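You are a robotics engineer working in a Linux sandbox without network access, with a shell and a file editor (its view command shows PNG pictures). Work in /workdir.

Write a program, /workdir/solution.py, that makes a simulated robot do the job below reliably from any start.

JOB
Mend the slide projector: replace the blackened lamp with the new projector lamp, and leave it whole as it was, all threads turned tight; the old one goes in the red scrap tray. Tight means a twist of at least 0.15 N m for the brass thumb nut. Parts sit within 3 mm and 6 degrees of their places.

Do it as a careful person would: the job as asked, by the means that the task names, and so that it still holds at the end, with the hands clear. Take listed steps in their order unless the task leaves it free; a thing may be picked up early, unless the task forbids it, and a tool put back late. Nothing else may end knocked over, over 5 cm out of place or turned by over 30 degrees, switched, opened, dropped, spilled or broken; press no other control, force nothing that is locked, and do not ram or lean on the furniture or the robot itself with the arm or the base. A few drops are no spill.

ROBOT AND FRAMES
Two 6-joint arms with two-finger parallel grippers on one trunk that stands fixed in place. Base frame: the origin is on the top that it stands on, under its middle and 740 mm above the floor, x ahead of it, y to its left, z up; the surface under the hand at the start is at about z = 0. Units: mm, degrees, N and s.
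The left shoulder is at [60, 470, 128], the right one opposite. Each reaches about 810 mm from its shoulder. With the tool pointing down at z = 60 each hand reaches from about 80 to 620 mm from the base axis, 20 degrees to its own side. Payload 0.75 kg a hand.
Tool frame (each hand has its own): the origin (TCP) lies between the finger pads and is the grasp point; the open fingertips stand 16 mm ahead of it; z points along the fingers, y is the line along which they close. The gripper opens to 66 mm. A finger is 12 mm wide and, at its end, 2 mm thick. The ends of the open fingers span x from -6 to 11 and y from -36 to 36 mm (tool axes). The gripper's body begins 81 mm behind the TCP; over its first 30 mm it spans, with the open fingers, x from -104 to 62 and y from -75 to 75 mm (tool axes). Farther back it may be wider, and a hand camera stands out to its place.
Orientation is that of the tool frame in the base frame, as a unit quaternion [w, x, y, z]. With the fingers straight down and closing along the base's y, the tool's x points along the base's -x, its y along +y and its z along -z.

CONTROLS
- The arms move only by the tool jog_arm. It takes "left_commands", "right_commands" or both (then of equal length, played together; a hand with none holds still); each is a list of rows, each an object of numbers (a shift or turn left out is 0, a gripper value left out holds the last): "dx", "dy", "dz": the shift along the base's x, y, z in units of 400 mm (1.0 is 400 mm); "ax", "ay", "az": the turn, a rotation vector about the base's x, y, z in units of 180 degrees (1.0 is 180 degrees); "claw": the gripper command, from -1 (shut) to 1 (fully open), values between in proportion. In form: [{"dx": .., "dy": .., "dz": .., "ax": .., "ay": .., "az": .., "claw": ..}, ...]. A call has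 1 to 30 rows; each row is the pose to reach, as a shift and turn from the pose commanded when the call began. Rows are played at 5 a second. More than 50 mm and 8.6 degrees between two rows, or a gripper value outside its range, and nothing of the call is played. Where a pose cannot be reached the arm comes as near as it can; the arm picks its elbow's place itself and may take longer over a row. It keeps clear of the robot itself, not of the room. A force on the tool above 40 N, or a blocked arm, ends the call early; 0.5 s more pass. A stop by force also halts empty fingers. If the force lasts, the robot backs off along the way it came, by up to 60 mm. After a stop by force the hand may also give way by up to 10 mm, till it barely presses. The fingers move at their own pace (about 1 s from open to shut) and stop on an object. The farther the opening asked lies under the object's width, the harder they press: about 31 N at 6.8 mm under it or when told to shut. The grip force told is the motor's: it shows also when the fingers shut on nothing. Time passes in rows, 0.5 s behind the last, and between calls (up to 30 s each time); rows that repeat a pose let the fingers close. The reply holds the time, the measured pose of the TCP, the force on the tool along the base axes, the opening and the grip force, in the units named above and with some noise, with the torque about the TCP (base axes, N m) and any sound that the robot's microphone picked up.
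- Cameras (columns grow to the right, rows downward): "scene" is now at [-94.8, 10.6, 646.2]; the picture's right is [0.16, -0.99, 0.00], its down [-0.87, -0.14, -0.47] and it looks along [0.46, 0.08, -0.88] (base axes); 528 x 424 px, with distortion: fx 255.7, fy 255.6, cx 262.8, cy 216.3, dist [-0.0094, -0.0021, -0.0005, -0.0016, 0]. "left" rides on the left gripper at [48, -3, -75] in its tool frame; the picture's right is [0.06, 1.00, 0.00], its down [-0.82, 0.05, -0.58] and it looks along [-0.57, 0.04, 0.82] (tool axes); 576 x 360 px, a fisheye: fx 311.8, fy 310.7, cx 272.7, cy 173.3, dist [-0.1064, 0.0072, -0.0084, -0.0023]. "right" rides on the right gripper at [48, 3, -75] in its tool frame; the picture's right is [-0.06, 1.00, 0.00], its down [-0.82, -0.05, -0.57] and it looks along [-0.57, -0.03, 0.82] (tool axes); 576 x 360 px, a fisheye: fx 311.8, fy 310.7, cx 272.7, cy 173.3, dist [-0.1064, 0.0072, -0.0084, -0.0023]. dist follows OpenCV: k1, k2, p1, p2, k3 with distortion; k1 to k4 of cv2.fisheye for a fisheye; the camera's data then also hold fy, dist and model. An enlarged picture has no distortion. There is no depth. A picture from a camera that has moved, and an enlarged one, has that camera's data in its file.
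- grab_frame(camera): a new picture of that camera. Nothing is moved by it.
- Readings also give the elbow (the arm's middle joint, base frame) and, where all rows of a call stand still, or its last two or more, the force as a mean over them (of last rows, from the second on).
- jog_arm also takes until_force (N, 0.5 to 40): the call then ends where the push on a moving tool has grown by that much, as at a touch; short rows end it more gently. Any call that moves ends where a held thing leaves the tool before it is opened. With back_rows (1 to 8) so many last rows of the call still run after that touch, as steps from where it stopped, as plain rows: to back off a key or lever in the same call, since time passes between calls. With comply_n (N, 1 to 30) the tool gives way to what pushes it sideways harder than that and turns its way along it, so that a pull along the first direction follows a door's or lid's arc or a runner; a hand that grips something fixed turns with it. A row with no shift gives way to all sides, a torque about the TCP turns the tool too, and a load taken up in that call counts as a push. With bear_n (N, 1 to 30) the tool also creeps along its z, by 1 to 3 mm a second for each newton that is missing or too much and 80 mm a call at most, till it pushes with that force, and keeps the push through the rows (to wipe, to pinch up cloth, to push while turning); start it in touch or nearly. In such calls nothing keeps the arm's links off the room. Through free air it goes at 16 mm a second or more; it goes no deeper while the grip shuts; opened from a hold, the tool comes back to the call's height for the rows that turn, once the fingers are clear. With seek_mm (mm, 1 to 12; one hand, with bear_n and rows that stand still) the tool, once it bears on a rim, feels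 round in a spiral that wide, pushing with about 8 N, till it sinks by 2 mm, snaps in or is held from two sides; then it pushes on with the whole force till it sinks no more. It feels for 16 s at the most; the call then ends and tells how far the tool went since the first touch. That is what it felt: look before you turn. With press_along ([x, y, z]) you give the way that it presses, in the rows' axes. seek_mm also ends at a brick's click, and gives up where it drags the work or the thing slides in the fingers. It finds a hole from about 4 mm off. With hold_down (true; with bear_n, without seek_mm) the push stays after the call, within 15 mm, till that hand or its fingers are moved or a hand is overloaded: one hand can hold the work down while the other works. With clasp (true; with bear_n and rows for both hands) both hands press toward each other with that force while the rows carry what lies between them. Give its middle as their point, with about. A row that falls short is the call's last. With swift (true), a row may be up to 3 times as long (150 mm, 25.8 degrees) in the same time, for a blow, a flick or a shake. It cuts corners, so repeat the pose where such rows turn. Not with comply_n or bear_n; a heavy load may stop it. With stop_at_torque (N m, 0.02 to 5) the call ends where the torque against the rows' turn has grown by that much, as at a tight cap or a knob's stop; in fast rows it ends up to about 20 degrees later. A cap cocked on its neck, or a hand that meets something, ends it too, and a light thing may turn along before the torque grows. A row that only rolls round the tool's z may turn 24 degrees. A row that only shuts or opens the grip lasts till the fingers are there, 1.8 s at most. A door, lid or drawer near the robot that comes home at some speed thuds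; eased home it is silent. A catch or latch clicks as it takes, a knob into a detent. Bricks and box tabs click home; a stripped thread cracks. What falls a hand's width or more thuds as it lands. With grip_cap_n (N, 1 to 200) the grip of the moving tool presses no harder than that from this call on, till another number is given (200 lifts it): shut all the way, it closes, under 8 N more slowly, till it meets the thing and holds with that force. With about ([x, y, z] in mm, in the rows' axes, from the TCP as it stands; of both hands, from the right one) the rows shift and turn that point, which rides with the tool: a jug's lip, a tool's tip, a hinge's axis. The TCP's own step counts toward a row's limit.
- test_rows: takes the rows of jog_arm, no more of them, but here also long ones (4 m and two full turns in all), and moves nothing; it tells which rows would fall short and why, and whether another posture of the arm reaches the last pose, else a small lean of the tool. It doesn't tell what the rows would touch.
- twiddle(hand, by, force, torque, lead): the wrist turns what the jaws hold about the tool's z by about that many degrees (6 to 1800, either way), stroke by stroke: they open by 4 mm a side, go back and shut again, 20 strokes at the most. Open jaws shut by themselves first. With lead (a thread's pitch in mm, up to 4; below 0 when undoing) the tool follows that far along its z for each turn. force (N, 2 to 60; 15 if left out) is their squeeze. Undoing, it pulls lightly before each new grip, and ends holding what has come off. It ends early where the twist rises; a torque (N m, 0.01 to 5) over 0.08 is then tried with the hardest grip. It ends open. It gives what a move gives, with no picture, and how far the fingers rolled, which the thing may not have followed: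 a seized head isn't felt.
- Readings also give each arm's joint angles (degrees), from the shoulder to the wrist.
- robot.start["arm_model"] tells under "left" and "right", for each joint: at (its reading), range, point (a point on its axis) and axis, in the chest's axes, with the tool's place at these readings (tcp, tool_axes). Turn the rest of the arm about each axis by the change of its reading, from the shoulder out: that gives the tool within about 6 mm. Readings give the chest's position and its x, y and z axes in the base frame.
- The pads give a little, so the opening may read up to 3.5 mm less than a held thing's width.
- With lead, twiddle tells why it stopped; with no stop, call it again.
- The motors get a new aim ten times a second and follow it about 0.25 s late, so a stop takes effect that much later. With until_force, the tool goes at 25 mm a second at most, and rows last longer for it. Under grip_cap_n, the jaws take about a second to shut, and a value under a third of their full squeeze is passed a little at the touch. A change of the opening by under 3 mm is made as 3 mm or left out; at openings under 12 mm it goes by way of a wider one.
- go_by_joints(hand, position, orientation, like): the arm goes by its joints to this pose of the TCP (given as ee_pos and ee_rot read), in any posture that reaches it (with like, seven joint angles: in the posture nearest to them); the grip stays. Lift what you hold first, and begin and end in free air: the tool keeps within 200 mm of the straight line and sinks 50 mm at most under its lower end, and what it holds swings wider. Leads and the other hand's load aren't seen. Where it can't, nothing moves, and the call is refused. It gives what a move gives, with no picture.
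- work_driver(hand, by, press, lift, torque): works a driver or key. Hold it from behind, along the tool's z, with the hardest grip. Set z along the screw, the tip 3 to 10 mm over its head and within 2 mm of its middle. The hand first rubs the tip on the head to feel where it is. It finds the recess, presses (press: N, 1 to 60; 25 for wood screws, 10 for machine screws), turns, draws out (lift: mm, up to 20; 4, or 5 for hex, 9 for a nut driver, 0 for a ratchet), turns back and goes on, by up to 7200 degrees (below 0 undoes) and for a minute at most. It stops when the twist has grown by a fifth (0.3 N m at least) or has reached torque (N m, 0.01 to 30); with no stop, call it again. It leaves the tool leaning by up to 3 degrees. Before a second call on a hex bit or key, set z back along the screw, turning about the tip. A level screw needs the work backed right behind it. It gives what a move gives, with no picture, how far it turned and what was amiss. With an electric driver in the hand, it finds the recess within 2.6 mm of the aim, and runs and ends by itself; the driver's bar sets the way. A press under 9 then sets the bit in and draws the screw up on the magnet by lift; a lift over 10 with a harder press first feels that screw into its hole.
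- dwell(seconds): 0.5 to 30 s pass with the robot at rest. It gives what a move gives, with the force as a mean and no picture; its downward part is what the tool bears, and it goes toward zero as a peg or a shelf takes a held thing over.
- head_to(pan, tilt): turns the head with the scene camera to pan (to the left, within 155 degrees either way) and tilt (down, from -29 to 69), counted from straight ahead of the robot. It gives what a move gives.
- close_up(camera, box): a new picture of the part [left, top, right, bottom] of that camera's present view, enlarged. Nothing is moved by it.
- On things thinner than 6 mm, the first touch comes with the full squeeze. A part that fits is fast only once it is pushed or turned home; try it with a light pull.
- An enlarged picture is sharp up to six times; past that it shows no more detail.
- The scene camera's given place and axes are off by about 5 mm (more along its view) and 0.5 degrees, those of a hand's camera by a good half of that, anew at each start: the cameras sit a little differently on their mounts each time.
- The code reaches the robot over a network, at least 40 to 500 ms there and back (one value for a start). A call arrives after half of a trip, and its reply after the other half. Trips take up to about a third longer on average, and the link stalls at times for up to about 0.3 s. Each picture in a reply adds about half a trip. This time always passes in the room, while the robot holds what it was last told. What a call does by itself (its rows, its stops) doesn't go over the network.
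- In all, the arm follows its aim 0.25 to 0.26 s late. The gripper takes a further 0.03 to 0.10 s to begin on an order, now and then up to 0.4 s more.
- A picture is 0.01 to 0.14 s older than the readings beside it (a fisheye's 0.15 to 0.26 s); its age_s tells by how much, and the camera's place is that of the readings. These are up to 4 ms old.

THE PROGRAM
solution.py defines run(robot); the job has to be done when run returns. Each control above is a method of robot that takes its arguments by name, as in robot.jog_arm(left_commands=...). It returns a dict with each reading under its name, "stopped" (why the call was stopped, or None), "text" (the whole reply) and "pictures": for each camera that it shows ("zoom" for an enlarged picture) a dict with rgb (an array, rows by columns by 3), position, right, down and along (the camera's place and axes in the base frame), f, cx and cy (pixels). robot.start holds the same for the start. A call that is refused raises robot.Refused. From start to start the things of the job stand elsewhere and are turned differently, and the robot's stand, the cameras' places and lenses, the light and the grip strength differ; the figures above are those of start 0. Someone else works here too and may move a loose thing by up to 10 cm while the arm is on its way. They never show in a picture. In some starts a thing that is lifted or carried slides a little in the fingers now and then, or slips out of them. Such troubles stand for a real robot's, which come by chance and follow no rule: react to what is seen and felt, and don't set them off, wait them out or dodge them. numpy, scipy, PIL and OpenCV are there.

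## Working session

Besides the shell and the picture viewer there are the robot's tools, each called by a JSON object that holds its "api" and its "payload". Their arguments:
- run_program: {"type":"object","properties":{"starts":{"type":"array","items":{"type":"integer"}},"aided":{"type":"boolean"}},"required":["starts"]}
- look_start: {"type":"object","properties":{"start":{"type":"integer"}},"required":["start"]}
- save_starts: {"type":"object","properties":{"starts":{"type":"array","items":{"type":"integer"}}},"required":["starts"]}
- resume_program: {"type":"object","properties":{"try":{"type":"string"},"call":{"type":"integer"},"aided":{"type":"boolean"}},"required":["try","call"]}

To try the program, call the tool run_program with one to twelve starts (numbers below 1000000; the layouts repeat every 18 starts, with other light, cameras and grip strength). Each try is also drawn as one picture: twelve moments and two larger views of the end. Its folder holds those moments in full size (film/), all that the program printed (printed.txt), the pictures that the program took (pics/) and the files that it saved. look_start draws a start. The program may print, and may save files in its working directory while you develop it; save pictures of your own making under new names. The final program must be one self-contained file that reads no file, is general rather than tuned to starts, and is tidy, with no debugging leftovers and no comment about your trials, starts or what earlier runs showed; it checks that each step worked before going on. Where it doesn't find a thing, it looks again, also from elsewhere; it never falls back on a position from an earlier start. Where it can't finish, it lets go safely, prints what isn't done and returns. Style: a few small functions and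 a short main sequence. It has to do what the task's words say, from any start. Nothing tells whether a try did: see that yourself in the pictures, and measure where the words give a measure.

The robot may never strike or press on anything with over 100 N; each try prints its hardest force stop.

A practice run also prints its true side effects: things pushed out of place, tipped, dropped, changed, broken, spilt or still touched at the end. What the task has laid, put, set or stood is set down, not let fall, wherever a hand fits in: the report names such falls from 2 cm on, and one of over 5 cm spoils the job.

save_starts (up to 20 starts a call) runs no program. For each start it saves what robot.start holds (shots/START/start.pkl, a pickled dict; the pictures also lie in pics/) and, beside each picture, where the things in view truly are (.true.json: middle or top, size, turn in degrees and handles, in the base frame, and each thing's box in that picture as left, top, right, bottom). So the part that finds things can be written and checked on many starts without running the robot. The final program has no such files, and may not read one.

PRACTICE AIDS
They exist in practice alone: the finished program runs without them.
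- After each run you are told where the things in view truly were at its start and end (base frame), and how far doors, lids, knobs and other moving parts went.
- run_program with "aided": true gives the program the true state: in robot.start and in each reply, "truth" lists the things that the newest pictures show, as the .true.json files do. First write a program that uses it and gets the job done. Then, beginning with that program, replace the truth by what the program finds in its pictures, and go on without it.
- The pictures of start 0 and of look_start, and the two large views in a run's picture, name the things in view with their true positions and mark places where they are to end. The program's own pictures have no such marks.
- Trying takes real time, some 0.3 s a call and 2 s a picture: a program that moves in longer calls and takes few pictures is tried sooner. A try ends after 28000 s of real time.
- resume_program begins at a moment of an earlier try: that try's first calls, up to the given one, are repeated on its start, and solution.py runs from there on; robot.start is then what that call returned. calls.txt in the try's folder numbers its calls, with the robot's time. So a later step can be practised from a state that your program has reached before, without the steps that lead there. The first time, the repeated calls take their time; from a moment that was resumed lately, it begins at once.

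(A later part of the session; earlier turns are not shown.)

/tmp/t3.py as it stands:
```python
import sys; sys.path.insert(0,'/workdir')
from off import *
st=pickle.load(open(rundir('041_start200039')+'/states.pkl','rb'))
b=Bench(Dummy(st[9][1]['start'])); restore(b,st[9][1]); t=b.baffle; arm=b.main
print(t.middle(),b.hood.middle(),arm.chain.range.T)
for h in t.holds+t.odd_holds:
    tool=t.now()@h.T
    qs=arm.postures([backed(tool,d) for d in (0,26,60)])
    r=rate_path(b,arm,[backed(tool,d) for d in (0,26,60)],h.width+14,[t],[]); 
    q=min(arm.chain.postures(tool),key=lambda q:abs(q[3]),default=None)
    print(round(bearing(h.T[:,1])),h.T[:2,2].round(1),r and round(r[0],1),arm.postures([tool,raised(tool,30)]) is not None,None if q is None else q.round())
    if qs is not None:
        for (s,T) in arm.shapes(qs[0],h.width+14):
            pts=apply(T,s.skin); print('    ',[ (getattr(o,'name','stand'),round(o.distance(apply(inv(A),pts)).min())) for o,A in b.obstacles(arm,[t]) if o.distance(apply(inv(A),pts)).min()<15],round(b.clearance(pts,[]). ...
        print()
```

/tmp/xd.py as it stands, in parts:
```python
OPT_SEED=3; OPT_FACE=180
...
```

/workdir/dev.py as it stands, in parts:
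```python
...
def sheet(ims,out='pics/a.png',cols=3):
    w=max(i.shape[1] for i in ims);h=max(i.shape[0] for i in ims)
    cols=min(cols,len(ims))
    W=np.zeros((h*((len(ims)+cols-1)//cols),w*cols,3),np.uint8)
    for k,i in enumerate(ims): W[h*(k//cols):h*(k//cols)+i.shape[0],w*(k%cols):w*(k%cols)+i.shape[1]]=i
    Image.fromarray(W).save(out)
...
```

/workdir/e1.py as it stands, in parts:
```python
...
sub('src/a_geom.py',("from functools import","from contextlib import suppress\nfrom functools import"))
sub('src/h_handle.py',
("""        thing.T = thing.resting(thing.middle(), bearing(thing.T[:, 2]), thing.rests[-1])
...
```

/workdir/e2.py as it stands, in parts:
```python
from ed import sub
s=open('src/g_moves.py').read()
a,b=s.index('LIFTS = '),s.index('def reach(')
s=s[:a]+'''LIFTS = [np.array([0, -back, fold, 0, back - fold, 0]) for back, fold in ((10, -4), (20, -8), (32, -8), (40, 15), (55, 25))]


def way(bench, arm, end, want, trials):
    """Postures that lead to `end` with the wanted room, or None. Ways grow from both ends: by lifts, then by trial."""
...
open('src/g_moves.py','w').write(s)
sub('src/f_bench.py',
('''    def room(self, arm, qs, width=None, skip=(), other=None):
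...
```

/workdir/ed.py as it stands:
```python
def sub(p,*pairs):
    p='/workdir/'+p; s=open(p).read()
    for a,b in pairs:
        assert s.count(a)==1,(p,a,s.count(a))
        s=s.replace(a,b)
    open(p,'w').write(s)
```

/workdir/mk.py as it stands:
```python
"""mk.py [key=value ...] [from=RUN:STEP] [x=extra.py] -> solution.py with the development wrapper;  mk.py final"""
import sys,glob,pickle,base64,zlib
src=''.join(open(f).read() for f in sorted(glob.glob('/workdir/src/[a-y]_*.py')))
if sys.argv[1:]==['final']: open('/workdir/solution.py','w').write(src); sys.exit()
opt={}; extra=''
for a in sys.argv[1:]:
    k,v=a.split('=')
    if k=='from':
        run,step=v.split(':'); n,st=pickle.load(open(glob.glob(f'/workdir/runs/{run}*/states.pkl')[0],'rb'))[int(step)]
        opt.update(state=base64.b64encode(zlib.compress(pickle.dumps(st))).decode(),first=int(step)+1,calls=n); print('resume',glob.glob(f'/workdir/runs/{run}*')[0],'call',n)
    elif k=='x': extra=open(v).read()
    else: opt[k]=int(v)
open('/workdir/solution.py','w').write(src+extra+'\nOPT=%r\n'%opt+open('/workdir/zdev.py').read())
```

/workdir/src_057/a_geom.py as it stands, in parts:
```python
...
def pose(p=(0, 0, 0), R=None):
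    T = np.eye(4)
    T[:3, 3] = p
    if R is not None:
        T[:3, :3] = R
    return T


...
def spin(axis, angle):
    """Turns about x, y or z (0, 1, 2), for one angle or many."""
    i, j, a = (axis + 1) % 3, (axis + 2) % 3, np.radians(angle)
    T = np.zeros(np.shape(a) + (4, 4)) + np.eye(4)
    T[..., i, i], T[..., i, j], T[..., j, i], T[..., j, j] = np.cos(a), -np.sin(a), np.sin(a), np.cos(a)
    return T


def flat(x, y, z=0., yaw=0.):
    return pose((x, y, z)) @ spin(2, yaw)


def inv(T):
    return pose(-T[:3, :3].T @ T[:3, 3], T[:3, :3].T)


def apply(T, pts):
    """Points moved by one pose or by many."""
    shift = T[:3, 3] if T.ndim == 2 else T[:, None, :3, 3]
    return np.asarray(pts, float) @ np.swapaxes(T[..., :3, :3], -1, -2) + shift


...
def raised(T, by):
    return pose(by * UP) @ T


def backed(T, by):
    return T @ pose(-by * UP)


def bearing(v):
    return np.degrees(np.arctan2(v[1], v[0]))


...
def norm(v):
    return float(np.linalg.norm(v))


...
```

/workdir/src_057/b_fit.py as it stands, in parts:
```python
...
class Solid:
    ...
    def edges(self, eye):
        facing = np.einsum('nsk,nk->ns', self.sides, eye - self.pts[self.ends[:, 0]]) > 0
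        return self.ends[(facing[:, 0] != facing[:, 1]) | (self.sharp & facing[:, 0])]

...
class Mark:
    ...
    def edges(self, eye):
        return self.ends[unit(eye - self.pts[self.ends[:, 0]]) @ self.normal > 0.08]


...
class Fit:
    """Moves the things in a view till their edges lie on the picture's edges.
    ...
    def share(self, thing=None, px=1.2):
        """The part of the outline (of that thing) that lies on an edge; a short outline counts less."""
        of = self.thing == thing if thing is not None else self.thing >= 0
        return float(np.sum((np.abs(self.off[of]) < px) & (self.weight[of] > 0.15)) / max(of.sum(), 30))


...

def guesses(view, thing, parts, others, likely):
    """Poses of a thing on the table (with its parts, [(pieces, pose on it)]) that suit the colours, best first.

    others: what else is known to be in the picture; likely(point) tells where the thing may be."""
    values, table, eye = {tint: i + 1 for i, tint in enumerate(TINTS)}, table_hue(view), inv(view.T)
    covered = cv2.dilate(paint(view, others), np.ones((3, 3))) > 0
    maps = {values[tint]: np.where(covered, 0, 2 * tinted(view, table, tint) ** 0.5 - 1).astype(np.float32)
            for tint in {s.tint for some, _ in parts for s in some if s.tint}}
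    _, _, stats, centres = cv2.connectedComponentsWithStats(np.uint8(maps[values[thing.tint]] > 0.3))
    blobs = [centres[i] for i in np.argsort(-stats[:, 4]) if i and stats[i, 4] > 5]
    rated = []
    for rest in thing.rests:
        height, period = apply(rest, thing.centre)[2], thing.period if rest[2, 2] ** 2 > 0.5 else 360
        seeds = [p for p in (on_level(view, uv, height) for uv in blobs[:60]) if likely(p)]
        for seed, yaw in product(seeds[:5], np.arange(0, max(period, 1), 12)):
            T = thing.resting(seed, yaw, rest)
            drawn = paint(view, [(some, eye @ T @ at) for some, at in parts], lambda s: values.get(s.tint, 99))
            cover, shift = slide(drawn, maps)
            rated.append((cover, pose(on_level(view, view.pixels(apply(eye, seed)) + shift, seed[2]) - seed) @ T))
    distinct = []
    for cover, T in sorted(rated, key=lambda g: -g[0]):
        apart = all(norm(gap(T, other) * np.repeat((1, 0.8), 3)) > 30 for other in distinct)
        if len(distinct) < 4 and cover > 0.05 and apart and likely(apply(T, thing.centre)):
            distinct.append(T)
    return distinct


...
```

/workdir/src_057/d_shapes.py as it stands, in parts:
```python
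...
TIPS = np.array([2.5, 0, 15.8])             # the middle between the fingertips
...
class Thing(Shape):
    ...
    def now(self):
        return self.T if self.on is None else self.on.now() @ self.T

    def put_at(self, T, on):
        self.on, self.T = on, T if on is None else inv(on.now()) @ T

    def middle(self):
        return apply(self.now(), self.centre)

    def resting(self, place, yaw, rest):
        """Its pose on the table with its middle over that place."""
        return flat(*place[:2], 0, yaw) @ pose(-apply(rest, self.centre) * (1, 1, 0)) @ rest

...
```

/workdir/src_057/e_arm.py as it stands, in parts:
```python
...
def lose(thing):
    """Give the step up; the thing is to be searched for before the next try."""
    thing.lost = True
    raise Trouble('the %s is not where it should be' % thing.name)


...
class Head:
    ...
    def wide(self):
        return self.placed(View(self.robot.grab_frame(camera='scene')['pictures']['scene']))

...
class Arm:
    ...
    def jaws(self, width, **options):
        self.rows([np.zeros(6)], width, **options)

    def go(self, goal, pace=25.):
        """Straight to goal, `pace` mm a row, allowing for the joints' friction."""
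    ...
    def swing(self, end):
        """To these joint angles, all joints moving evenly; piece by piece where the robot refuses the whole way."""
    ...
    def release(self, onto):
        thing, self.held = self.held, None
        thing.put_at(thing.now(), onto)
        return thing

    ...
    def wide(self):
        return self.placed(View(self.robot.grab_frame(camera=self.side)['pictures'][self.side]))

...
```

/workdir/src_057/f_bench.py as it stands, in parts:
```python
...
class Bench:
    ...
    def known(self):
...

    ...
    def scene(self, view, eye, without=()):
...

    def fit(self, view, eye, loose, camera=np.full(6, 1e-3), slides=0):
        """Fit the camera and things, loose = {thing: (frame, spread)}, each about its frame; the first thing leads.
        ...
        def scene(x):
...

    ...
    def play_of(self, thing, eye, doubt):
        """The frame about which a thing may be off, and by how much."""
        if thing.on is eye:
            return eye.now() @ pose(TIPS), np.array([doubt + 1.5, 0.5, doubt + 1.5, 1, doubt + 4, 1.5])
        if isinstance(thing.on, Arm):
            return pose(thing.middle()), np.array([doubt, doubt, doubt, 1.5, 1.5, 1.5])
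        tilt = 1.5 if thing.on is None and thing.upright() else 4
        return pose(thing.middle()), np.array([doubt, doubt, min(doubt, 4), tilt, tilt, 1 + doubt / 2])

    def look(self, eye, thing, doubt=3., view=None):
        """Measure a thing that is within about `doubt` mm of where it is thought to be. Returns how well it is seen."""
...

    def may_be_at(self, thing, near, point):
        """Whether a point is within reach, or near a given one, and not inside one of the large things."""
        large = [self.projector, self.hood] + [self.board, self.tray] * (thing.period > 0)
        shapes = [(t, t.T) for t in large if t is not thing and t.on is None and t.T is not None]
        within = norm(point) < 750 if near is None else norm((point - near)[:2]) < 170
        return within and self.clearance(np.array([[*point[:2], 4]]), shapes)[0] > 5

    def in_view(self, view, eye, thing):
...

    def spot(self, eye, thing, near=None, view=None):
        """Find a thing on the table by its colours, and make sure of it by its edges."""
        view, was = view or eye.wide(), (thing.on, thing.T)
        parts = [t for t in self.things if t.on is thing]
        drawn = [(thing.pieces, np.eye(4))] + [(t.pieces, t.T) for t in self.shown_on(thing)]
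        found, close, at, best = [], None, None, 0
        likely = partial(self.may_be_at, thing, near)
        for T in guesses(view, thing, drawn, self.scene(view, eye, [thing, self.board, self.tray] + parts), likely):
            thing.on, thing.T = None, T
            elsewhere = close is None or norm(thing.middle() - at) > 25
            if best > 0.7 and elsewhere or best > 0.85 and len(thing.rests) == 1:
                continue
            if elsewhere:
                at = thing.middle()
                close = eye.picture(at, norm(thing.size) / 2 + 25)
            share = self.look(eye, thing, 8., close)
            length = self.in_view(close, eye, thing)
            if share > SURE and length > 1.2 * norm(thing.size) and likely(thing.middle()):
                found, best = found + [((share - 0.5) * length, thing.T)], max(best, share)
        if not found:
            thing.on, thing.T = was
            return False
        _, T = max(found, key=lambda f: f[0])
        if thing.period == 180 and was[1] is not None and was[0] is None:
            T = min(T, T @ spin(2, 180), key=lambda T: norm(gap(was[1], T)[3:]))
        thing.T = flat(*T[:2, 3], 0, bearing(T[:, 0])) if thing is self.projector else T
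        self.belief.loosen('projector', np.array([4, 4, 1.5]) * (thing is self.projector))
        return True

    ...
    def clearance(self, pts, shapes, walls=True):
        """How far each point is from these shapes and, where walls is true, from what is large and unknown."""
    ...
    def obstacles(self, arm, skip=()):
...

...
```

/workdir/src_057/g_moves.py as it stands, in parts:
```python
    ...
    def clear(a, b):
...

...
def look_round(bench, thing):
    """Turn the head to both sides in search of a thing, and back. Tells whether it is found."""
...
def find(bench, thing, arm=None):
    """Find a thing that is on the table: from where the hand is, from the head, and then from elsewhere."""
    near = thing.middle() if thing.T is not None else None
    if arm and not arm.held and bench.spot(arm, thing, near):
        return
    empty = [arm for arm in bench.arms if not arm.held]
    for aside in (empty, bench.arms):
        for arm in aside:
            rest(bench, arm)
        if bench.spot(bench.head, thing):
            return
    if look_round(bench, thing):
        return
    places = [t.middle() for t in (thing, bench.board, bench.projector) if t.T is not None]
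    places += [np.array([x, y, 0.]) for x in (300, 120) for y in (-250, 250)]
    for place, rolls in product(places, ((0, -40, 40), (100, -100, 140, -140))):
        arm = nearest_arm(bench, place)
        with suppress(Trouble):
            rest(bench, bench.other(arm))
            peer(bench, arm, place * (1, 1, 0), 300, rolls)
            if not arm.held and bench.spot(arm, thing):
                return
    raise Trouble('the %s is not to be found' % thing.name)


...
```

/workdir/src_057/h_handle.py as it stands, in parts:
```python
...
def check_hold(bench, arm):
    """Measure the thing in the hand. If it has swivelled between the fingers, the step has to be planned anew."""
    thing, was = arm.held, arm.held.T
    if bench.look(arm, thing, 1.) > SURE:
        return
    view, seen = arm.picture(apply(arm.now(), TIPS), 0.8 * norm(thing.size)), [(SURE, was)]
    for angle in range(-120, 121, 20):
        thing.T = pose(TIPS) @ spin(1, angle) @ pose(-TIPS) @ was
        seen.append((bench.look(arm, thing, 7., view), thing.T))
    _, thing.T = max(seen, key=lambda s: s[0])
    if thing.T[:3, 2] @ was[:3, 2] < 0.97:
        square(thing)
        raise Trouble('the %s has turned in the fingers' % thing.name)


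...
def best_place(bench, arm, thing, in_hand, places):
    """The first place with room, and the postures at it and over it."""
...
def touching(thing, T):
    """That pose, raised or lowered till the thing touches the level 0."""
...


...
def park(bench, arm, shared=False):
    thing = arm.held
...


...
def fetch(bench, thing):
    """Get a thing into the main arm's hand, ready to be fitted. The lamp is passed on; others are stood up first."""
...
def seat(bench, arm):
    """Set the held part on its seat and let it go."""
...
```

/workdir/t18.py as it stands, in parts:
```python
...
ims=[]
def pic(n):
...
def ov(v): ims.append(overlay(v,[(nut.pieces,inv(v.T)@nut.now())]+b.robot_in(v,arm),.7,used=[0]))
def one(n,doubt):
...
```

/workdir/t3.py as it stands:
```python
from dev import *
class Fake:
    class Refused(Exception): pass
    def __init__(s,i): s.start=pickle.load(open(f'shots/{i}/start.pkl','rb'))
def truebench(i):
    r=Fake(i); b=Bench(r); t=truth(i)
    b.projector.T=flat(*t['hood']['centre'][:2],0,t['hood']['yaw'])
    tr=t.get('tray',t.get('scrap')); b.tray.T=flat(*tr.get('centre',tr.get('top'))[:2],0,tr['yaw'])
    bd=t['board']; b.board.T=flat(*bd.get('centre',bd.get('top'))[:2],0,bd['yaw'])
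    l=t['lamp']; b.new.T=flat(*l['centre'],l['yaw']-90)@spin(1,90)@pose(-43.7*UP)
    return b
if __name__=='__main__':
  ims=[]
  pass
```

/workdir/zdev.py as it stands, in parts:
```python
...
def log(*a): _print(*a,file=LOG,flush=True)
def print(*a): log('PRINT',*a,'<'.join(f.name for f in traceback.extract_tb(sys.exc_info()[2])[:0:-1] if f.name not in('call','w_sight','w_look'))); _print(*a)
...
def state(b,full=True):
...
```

View /workdir/pics/a.png

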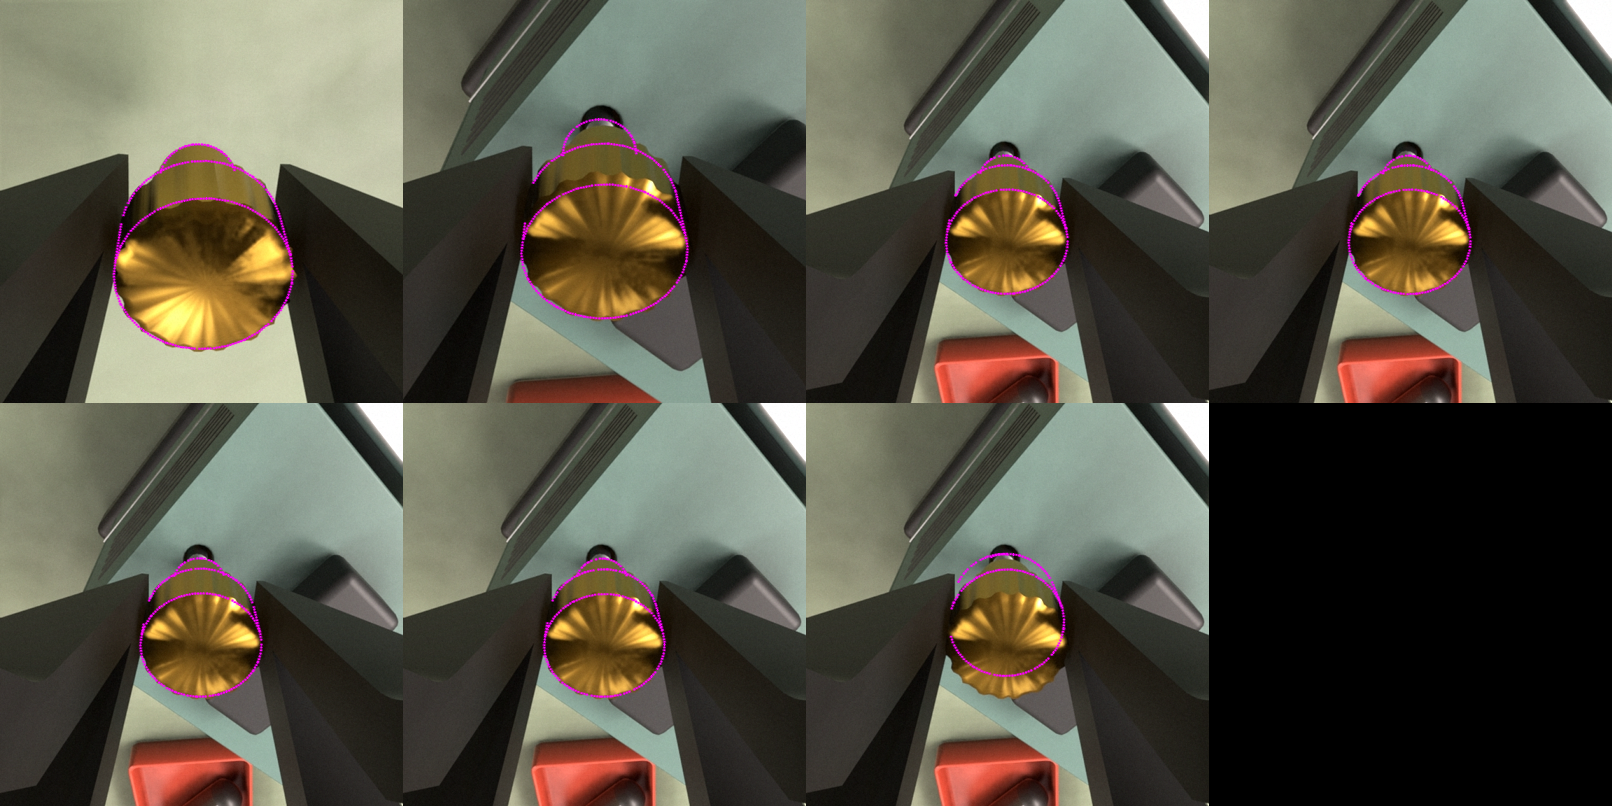

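```bash
cd /workdir && python3 - <<'E'
from ed import sub
sub('src/f_bench.py',("""            return eye.now() @ pose(TIPS), np.array([doubt + 1.5, 0.5, doubt + 1.5, 1, doubt + 4, 1.5])
""","""            swivel = 1 if thing in self.nuts else doubt + 4
            return eye.now() @ pose(TIPS), np.array([doubt + 1.5, 0.5, doubt + 1.5, 1, swivel, 1.5])
"""),
('''    def may_be_at(self, thing, near, point):
        """Whether a point is within reach, or near a given one, and not inside one of the large things."""
        large = [self.projector, self.hood] + [self.board, self.tray] * (thing.period > 0)
        shapes = [(t, t.T) for t in large if t is not thing and t.on is None and t.T is not None]
        within = norm(point) < 750 if near is None else norm((point - near)[:2]) < 170
        return within and self.clearance(np.array([[*point[:2], 4]]), shapes)[0] > 5
''','''    def may_be_at(self, thing, near, level, point):
        """Whether a point is within reach, or near a given one, and a thing can lie there on that level."""
        large = [self.projector, self.hood] + [self.board, self.tray] * (thing.period > 0)
        shapes = [(t, t.now()) for t in self.known() if t in large and thing not in (t, t.on)]
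        within = norm(point) < 750 if near is None else norm((point - near)[:2]) < 170
        over, under = self.clearance(np.array([[*point[:2], level + z] for z in (7, -3)]), shapes)
        return within and over > 5 and (level == 0 or under < 0)

    def ledges(self):
        """The levels over the table that a small thing may have fallen on: the hood's top and the projector's base."""
        return [self.hood.now()[2, 3] + 128, 34]
'''),
('''    def spot(self, eye, thing, near=None, view=None):
        """Find a thing on the table by its colours, and make sure of it by its edges."""
        view, was = view or eye.wide(), (thing.on, thing.T)
        parts = [t for t in self.things if t.on is thing]
''','''    def spot(self, eye, thing, near=None, view=None, level=0):
        """Find a thing on the table, or on a ledge, by its colours, and make sure of it by its edges."""
        view, was = view or eye.wide(), (thing.on, thing.T)
        beneath = [self.board, self.tray] + [self.projector, self.hood] * (level > 0)
        others = self.scene(view, eye, [t for t in self.things if thing in (t, t.on)] + beneath)
'''),
('''        likely = partial(self.may_be_at, thing, near)
        for T in guesses(view, thing, drawn, self.scene(view, eye, [thing, self.board, self.tray] + parts), likely):
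''','''        likely = partial(self.may_be_at, thing, near, level)
        for T in guesses(view, thing, drawn, others, level, likely):
'''))
sub('src/b_fit.py',('''def guesses(view, thing, parts, others, likely):
    """Poses of a thing on the table (with its parts''','''def guesses(view, thing, parts, others, level, likely):
    """Poses of a thing on that level (with its parts'''),
("height, period = apply(rest, thing.centre)[2], thing.period","height, period = level + apply(rest, thing.centre)[2], thing.period"),
("            T = thing.resting(seed, yaw, rest)\n","            T = raised(thing.resting(seed, yaw, rest), level)\n"))
sub('src/g_moves.py',('''    if look_round(bench, thing):
        return
''','''    small = thing.seat is not None and thing is not bench.hood
    if small and any(bench.spot(bench.head, thing, level=z) for z in bench.ledges()) or look_round(bench, thing):
        return
'''),('"""Find a thing that is on the table: from','"""Find a thing that lies about: from'))
sub('src/h_handle.py',("seen.append((bench.look(arm, thing, 7., view), thing.T))","seen.append((bench.look(arm, thing, 7., view) - 0.08 * (angle != 0), thing.T))"))
E
cat >> t18.py <<'E'
    R_=np.random.default_rng(0); out=[]
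    for k in range(25):
        nut.T=pose(R_.normal(0,.7,3)*(1,.2,1))@pose(TIPS)@spin(1,R_.normal(0,1))@pose(-TIPS)@T0; v=pic(606)
        f,s,P=b.fit(v,arm,{nut:b.play_of(nut,arm,7.)},slides=17.5); nut.put_at(P[0],arm); out.append((round(s,2),*apply(inv(nut.T),TIPS)[[0,2]].round(1).tolist(),round(float(np.degrees(nut.T[0,2])))))
    print(out)
E
python3 t18.py | tail -9; cat xdrop.py mkdrop.sh
```

```text
nominal 0 tips in nut [-2.5  0.  13. ] axis [ 0.  0. -1.]
595 d1.0 0.77 tips in nut [-1.9  0.3 10.1] axis [-0.    0.02 -1.  ]
605 d1.0 0.81 tips in nut [-2.2  0.1 15.6] axis [-0.02  0.01 -1.  ]
606 d7.0 0.75 tips in nut [-1.8  0.3 15. ] axis [-0.01  0.   -1.  ]
3 606 d1.0 0.71 tips in nut [-1.6  0.3 14.7] axis [-0.  0. -1.]
6 606 d1.0 0.69 tips in nut [-1.7  0.2 14.8] axis [-0.  0. -1.]
9 606 d1.0 0.71 tips in nut [-1.8  0.1 15.2] axis [-0.01  0.   -1.  ]
12 606 d1.0 0.5 tips in nut [-3.8 -0.1 25.4] axis [ 0.01  0.02 -1.  ]
[(0.33, -2.5, 15.4, 0), (0.74, -1.7, 15.0, -1), (0.74, -1.6, 14.7, 0), (0.75, -1.7, 14.8, 0), (0.78, -1.6, 14.8, -1), (0.75, -1.7, 15.0, -1), (0.8, -1.6, 14.8, 0), (0.75, -1.7, 14.8, 0), (0.77, -1.6, 14.8, 0), (0.74, -1.7, 15.0, -1), (0.75, -1.7, 14.9, -1), (0.71, -1.6, 14.9, -1), (0.65, -2.2, -3.7, 1), (0.75, -1.6, 14.8, -1), (0.0, -1.6, 9.3, 0), (0.74, -1.6, 14.7, 0), (0.75, -1.7, 15.0, -1), (0.76, -1.8, 15.1, -1), (0.75, -1.5, 14.6, 0), (0.72, -1.4, 14.9, -2), (0.75, -1.4, 14.3, 0), (0.76, -1.7, 15.0, -1), (0.73, -1.9, 15.3, -1), (0.76, -1.8, 15.1, -1), (0.75, -1.4, 14.4, 0)]

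RNG = np.random.default_rng(OPT_SEED)
def truth_of(bench, thing):
    r = bench.robot.grab_frame(camera='scene')
    key = {'heat baffle':'baffle','new lamp':'new','old lamp':'blackened','thumb nut':'nut'}.get(thing.name, thing.name)
    return [(x['centre'], x['yaw'], x['tilt']) for x in r['truth'] if key in x['name']]
def drop_now(bench, arm, toward):
    v = unit(toward * (1, 1, 0)) * RNG.uniform(5, 30)
    rows = [dict(dx=v[0] * i / 400, dy=v[1] * i / 400, claw=(arm.width + 8) / 33 - 1 if i > 1 else -1) for i in (1, 2, 3)]
    thing = arm.release(None); at = thing.middle()
    r = bench.robot.jog_arm(**{arm.side + '_commands': rows})
    arm.take_in(r); arm.aim = moved(arm.aim, np.r_[3 * v, 0, 0, 0])
    arm.jaws(0)
    log('DROP', thing.name, at.round(), 'v', v.round(), [l for l in r['text'].split('\n') if 'heard' in l])
    thing.T = moved(thing.T, np.r_[3 * v, 0, 0, 0])
    lose(thing)
def drop_test(bench, thing, state):
    arm = bench.main
    rest(bench, bench.other(arm))
    if state:
        log('TRUTH', thing.name, truth_of(bench, thing), 'believed', thing.middle().round(), thing.now()[:3, 2].round(2))
    fetch(bench, thing)
    if not state:
        state.append(1)
        q = arm.posture(seat_pose(bench, thing, 0 if thing.period else bearing(thing.holds[0].T[:, 1]) - bearing(thing.T[1]), CLEAR - thing.seat[2, 3]))
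        for f in RNG.uniform(0.25, 0.75, 30):
            mid = arm.q + (q - arm.q) * f + LIFTS[0]
            if bench.room(arm, mid) > 10: break
        swing(bench, arm, mid)
        drop_now(bench, arm, bench.projector.now()[:3, 3] - thing.middle())
    if thing is bench.new:
        put_on(bench, thing)
    else:
        park(bench, arm)
    log('TESTOK', thing.name)
def guarded(bench, thing):
    if not attempt(bench, drop_test, (thing, []), 3):
        with suppress(Exception): draw_back(bench)
        log('TESTFAIL', thing.name, truth_of(bench, thing)); thing.lost = False
        give_up(bench)
_so = steps_of
def steps_of(b): return _so(b)[:7] + [('p', guarded, (eval('b.' + n),)) for n in OPT_THINGS.split()]
#!/bin/bash
# mkdrop.sh RUN_start seed "things"
(echo; echo "OPT_SEED=$2; OPT_THINGS='$3'"; cat xdrop.py) > /tmp/xd.py; python3 mk.py raw=1 tries=1 from=$1:6 x=/tmp/xd.py
```

```bash
cd /workdir && cat > t19.py <<'E'
from t18 import *
nut.T=one(595,1.); T0=nut.T
R_=np.random.default_rng(0); ims.clear()
F=[]; oi=Fit.__init__
def init(f,*a,**k): oi(f,*a,**k); F.append(f)
Fit.__init__=init
for k in range(25):
    nut.T=pose(R_.normal(0,.7,3)*(1,.2,1))@pose(TIPS)@spin(1,R_.normal(0,1))@pose(-TIPS)@T0; v=pic(606); F.clear()
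    f,s,P=b.fit(v,arm,{nut:b.play_of(nut,arm,7.)},slides=17.5); nut.put_at(P[0],arm)
    if s<.69 or k==1: print(k,s,arm.q.round(),len(F),[(round(g.share(px=2.2),2),len(g.off)) for g in F],f.x[6:].round(1)); ov(v)
sheet(ims,'pics/a.png',4)
E
python3 t19.py
```

```text
[-1.62  0.29  2.57  0.3   0.15 -0.14]
595 d1.0 0.77 tips in nut [-1.9  0.3 10.1] axis [-0.    0.02 -1.  ]
1 0.7352941176470589 [ 329.   93.  271.  -14.  845. 1286.] 5 [(0.7, 172), (0.71, 171), (0.53, 159), (0.57, 216), (0.73, 170)] [ 0.6  0.1  3.9 -0.8 -0.4  0. ]
```

View /workdir/pics/a.png

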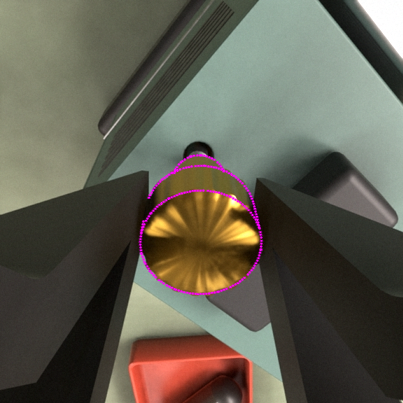

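```bash
cd /workdir && cat > xledge.py <<'E'

RNG = np.random.default_rng(OPT_SEED)
def truth_of(bench, key):
    r = bench.robot.grab_frame(camera='scene')
    return [(x['centre'], x['yaw'], x['tilt']) for x in r['truth'] if key in x['name']]
def lay(bench, nut, state):
    arm = bench.main
    if not state:
        state.append(1); fetch(bench, nut)
        def places():
            for k in range(200):
                s = np.sign(nut.seat[1, 3])
                T = raised(bench.projector.now() @ touching(nut, flat(RNG.choice([-1, 1]) * RNG.uniform(18, 28), s * RNG.uniform(26, 34), 0, RNG.uniform(0, 360)) @ spin(1, 40) @ spin(2, -bearing(nut.T[1]) + 90) @ pose(-nut.centre)), 164)
                if bench.clearance(apply(T, nut.skin), bench.obstacles(arm)).min() > -3: yield T
        place, qs = best_place(bench, arm, nut, nut.T, places())
        swing(bench, arm, qs[-1]); arm.go(place @ inv(nut.T), 5)
        arm.release(None); arm.jaws(36); arm.go(backed(arm.now(), 40), 25); arm.jaws(0)
        log('LAID', nut.middle().round(), truth_of(bench, 'nut'))
        lose(nut)
    log('TRUTH', truth_of(bench, 'nut'), nut.middle().round(), nut.now()[:3, 2].round(2))
    fetch(bench, nut); park(bench, arm); log('TESTOK')
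_so = steps_of
def steps_of(b): s = _so(b); return s[:11] + [('t', lay, (b.nuts[i], [])) for i in (0, 1, 0)]
E
(echo; echo "OPT_SEED=1"; cat xledge.py) > /tmp/xd.py; python3 mk.py raw=1 tries=3 from=052_start500021:10 x=/tmp/xd.py
```

```text
resume /workdir/runs/052_start500021 call 519
```

{"api": "resume_program", "payload": {"try": "052_start500021", "call": 519, "aided": true}}

```text
start 500021: the program crashed; ended at 769 s after 45 calls; force stops 0; side effects: none; picture: runs/060_start500021/film.png
truly, at the start (base frame, mm): slide projector middle [160.0, 110.0, 87.0], turned -81.0 degrees; lamp hood middle [150.0, 176.0, 107.0], turned -81.0 degrees; new projector lamp middle [177.0, -152.0, 16.0], turned -74.0 degrees; brass thumb nut middle [112.0, 170.0, 178.0], turned -81.0 degrees; brass thumb nut middle [187.0, 181.0, 178.0], turned -81.0 degrees; scrap top [226.0, 348.0, 4.0], turned -114.0 degrees; red scrap tray middle [226.0, 348.0, 15.0], turned -114.0 degrees; spare lamp parts board middle [233.0, -308.0, 11.0], turned -79.0 degrees; projector leaflet middle [550.0, 386.0, 133.0], turned -98.0 degrees
truly, at the end (base frame, mm): slide projector middle [160.0, 110.0, 87.0], turned -81.0 degrees; copper heat baffle middle [151.0, 177.0, 147.0], turned -81.0 degrees; lamp hood middle [151.0, 175.0, 107.0], turned -82.0 degrees; new projector lamp middle [150.0, 176.0, 79.0], turned -21.0 degrees; brass thumb nut middle [113.0, 191.0, 174.0], turned 105.0 degrees; brass thumb nut middle [336.0, 142.0, 16.0], turned 9.0 degrees; blackened lamp middle [212.0, 344.0, 20.0], turned 141.0 degrees; scrap top [226.0, 348.0, 4.0], turned -114.0 degrees; red scrap tray middle [226.0, 348.0, 15.0], turned -114.0 degrees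; spare lamp parts board middle [233.0, -308.0, 11.0], turned -79.0 degrees; projector leaflet middle [550.0, 386.0, 133.0], turned -98.0 degrees
truly, parts that move: toaster browning dial turns from 0 (shut) to 250 (open) degrees: 100 at the start, 100 to 100 on the way, 100 at the end
Trouble: the thumb nut is not where it should be
Traceback (most recent call last):
  File "solution.py", line 2414, in run
    try: _run(Proxy(robot,st['start'] if st else robot.start))
         ~~~~^^^^^^^^^^^^^^^^^^^^^^^^^^^^^^^^^^^^^^^^^^^^^^^^^
  File "solution.py", line 2258, in run
    if not attempt(bench, step, arguments):
           ~~~~~~~^^^^^^^^^^^^^^^^^^^^^^^^
  File "solution.py", line 2399, in attempt
    try: ok=_attempt(b,step,things,*a,**({'tries':OPT['tries']} if 'tries' in OPT and not a else {}))
            ~~~~~~~~^^^^^^^^^^^^^^^^^^^^^^^^^^^^^^^^^^^^^^^^^^^^^^^^^^^^^^^^^^^^^^^^^^^^^^^^^^^^^^^^^
  File "solution.py", line 2236, in attempt
    recover(bench)
    ~~~~~~~^^^^^^^
  File "solution.py", line 2225, in recover
    find_again(bench, thing)
    ~~~~~~~~~~^^^^^^^^^^^^^^
  File "solution.py", line 1520, in find_again
    find(bench, thing)
    ~~~~^^^^^^^^^^^^^^
  File "solution.py", line 1492, in find
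    if small and any(bench.spot(bench.head, thing, level=z) for z in bench.ledges()) or look_round(bench, thing):
                 ~~~^^^^^^^^^^^^^^^^^^^^^^^^^^^^^^^^^^^^^^^^^^^^^^^^^^^^^^^^^^^^^^^^
  File "solution.py", line 1492, in <genexpr>
    if small and any(bench.spot(bench.head, thing, level=z) for z in bench.ledges()) or look_round(bench, thing):
                     ~~~~~~~~~~^^^^^^^^^^^^^^^^^^^^^^^^^^^^
  File "solution.py", line 1274, in spot
    beneath = [self.board, self.tray] + [self.projector, self.hood] * (level > 0)
                                        ~~~~~~~~~~~~~~~~~~~~~~~~~~~~^~~~~~~~~~~~~
TypeError: can't multiply sequence by non-int of type 'numpy.bool'
```

```bash
cd /workdir && grep -E "LAID|TRUTH|PRINT|TESTOK|STEP|h look|Error" runs/059_start500021/log.txt | cut -c1-230
```

```text
grep: runs/059_start500021/log.txt: No such file or directory
```

```bash
cd /workdir && python3 - <<'E'
from ed import sub
sub('src/f_bench.py',("beneath = [self.board, self.tray] + [self.projector, self.hood] * (level > 0)","beneath = [self.projector, self.hood] if level else [self.board, self.tray]"))
E
grep -n "\] \* (" src/*.py; python3 mk.py raw=1 tries=3 from=052_start500021:10 x=/tmp/xd.py
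```

```text
src/a_geom.py:122:            xy = q[..., :2] * (a * (1 + b * (k[0] + b * (k[1] + b * (k[2] + b * k[3])))) / r)[..., None]
src/a_geom.py:129:                xy = np.stack([x * s + 2 * k[2] * x * y + k[3] * (b + 2 * x * x),
src/a_geom.py:130:                               y * s + k[2] * (b + 2 * y * y) + 2 * k[3] * x * y], -1)
src/b_fit.py:123:    normal = along[:, ::-1] * (1, -1)
src/e_arm.py:142:        bend = (x[12:18] + x[18:24] * (self.load() if load is None else load)) * self.chain.rises(q) / np.radians(300)
src/e_arm.py:234:            if norm((apply(self.now(), point) - apply(goal, point)) @ goal[:3, :3] * (1, 1, 0.4)) < within:
src/f_bench.py:160:        large = [self.projector, self.hood] + [self.board, self.tray] * (thing.period > 0)
src/h_handle.py:117:    arm.settle(pose(-22 * unit(tool[:3, 2] * (1, 1, 0))) @ tool, 1.)
src/h_handle.py:464:    return norm(far), norm(off[3:] * (1, 1, part.period > 0))
resume /workdir/runs/052_start500021 call 519
```

{"api": "resume_program", "payload": {"try": "052_start500021", "call": 519, "aided": true}}

```text
start 500021: the program ran to its end; ended at 1507 s after 540 calls; force stops 0; side effects: none; picture: runs/061_start500021/film.png
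truly, at the start (base frame, mm): slide projector middle [160.0, 110.0, 87.0], turned -81.0 degrees; lamp hood middle [150.0, 176.0, 107.0], turned -81.0 degrees; new projector lamp middle [177.0, -152.0, 16.0], turned -74.0 degrees; brass thumb nut middle [112.0, 170.0, 178.0], turned -81.0 degrees; brass thumb nut middle [187.0, 181.0, 178.0], turned -81.0 degrees; scrap top [226.0, 348.0, 4.0], turned -114.0 degrees; red scrap tray middle [226.0, 348.0, 15.0], turned -114.0 degrees; spare lamp parts board middle [233.0, -308.0, 11.0], turned -79.0 degrees; projector leaflet middle [550.0, 386.0, 133.0], turned -98.0 degrees
truly, at the end (base frame, mm): slide projector middle [160.0, 110.0, 87.0], turned -81.0 degrees; lamp hood middle [151.0, 175.0, 107.0], turned -82.0 degrees; brass thumb nut middle [336.0, 141.0, 16.0], turned 58.0 degrees; brass thumb nut middle [175.0, 205.0, 179.0], turned 105.0 degrees; blackened lamp middle [212.0, 344.0, 20.0], turned 141.0 degrees; scrap top [226.0, 348.0, 4.0], turned -114.0 degrees; red scrap tray middle [226.0, 348.0, 15.0], turned -114.0 degrees; spare lamp parts board middle [233.0, -308.0, 11.0], turned -79.0 degrees; projector leaflet middle [550.0, 386.0, 133.0], turned -98.0 degrees
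truly, parts that move: toaster browning dial turns from 0 (shut) to 250 (open) degrees: 100 at the start, 100 to 100 on the way, 100 at the end
Trouble: the thumb nut is not where it should be
Trouble: there is no room to take the thumb nut
Trouble: the thumb nut is not where it should be
Trouble: the thumb nut is not to be found
Trouble: the thumb nut is not to be found
Trouble: the thumb nut is not to be found
Not done: t
```

```bash
cd /workdir && grep -E "LAID|TRUTH|PRINT|TESTOK|STEP|h look|Error" $(ls -d runs/0*_start500021 | tail -1)/log.txt | cut -c1-230
```

```text
===== STEP 11 lay ['thumb nut', ''] t 0 cpu 0
LAID [123. 192. 182.] [([115.0, 194.0, 174.0], 100.0, 90), ([336.0, 142.0, 16.0], 9.0, 0)]
PRINT Trouble: the thumb nut is not where it should be lose<lay
TRUTH [([-58.0, 165.0, 16.0], 110.0, 180), ([336.0, 142.0, 16.0], 9.0, 0)] [-42. 161.  17.] [ 0.   -0.01 -1.  ]
PRINT Trouble: there is no room to take the thumb nut choose<best_hold<approach<grip<pick<pick_up<fetch<lay
TRUTH [([-58.0, 165.0, 16.0], 110.0, 180), ([336.0, 142.0, 16.0], 9.0, 0)] [-53. 166.  21.] [ 0.01  0.01 -1.  ]
TESTOK
===== STEP 12 lay ['thumb nut', ''] t 1052.6 cpu 65
LAID [180. 203. 180.] [([-5.0, 182.0, 16.0], 6.0, 0), ([175.0, 205.0, 179.0], 105.0, 41)]
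PRINT Trouble: the thumb nut is not where it should be lose<lay
  FIT35 h look<spot<find 0.43 n110 0.8s  | thumb nut 0.58 [ 9.  -7.9  1.4 -2.2 -1.4  5.7]
  FIT36 h look<spot<find 0.46 n110 1.1s  | thumb nut 0.55 [ 21.9 -16.3   2.2   1.7   4.3   6.2]
  FIT37 h look<spot<find 0.57 n95 1.0s  | thumb nut 0.75 [ 12.1 -10.8   0.8  -0.8   0.6   0.3]
  FIT38 h look<spot<find 0.50 n86 1.3s  | thumb nut 0.59 [ 9.7 -7.1  0.4 -0.7  1.3 -0.5]
  FIT39 h look<spot<look_round 0.59 n70 1.0s  | thumb nut 0.74 [ 0.9  0.   0.4 -2.   0.4  0.8]
  FIT40 h look<spot<look_round 0.89 n72 0.0s  | thumb nut 0.93 [-1.4 -0.4  0.4 -0.5  0.2 -0.7]
  FIT41 h look<spot<look_round 0.32 n60 1.1s  | thumb nut 0.42 [4.7 0.2 0.3 0.  0.4 0.3]
  FIT42 h look<spot<look_round 0.35 n63 1.1s  | thumb nut 0.38 [ 0.9  1.9  0.8 -0.8  1.8  0.5]
TRUTH [([-5.0, 182.0, 16.0], 6.0, 0), ([175.0, 205.0, 179.0], 105.0, 41)] [ -6. 183.  16.] [0.   0.01 1.  ]
TESTOK
===== STEP 13 lay ['thumb nut', ''] t 1179.5 cpu 77
  FIT49 h look<spot<find 0.43 n109 0.8s  | thumb nut 0.59 [10.9 -7.8  2.   0.7  1.4  1.6]
PRINT Trouble: the thumb nut is not to be found find<approach<grip<pick<pick_up<fetch<lay
TRUTH [([336.0, 141.0, 16.0], 58.0, 0), ([175.0, 205.0, 179.0], 105.0, 41)] [  0. 181.  18.] [-0.    0.02  1.  ]
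  FIT63 h look<spot<find 0.44 n110 0.9s  | thumb nut 0.62 [ 9.2 -6.2  1.4 -2.1 -1.   6.3]
  FIT64 h look<spot<find 0.44 n108 1.0s  | thumb nut 0.57 [ 14.4 -11.    1.4  -0.6  -1.4   4.9]
  FIT65 h look<spot<find 0.48 n106 1.7s  | thumb nut 0.60 [17.3  0.4  1.8 -0.7  1.  -0.3]
  FIT66 h look<spot<find 0.35 n108 1.2s  | thumb nut 0.52 [ 18.6 -21.    0.4   3.    4.4   5.6]
PRINT Trouble: the thumb nut is not to be found find<approach<grip<pick<pick_up<fetch<lay
TRUTH [([336.0, 141.0, 16.0], 58.0, 0), ([175.0, 205.0, 179.0], 105.0, 41)] [  0. 181.  18.] [-0.    0.02  1.  ]
  FIT80 h look<spot<find 0.45 n111 0.8s  | thumb nut 0.53 [ 9.8 -6.1  1.2 -0.8 -0.5  2.2]
  FIT81 h look<spot<find 0.41 n109 1.2s  | thumb nut 0.56 [ 21.4 -16.6   2.5   0.6   1.8   4.5]
  FIT82 h look<spot<find 0.51 n95 1.4s  | thumb nut 0.71 [  9.2 -11.8  -0.3   0.8  -0.1  -2.7]
  FIT83 h look<spot<find 0.44 n98 1.5s  | thumb nut 0.54 [11.3 -8.   0.8 -0.8  4.3  0.2]
PRINT Trouble: the thumb nut is not to be found find<approach<grip<pick<pick_up<fetch<lay
===== STEP 14 draw_back [] t 1504.0 cpu 147
PRINT Not done: t 
```

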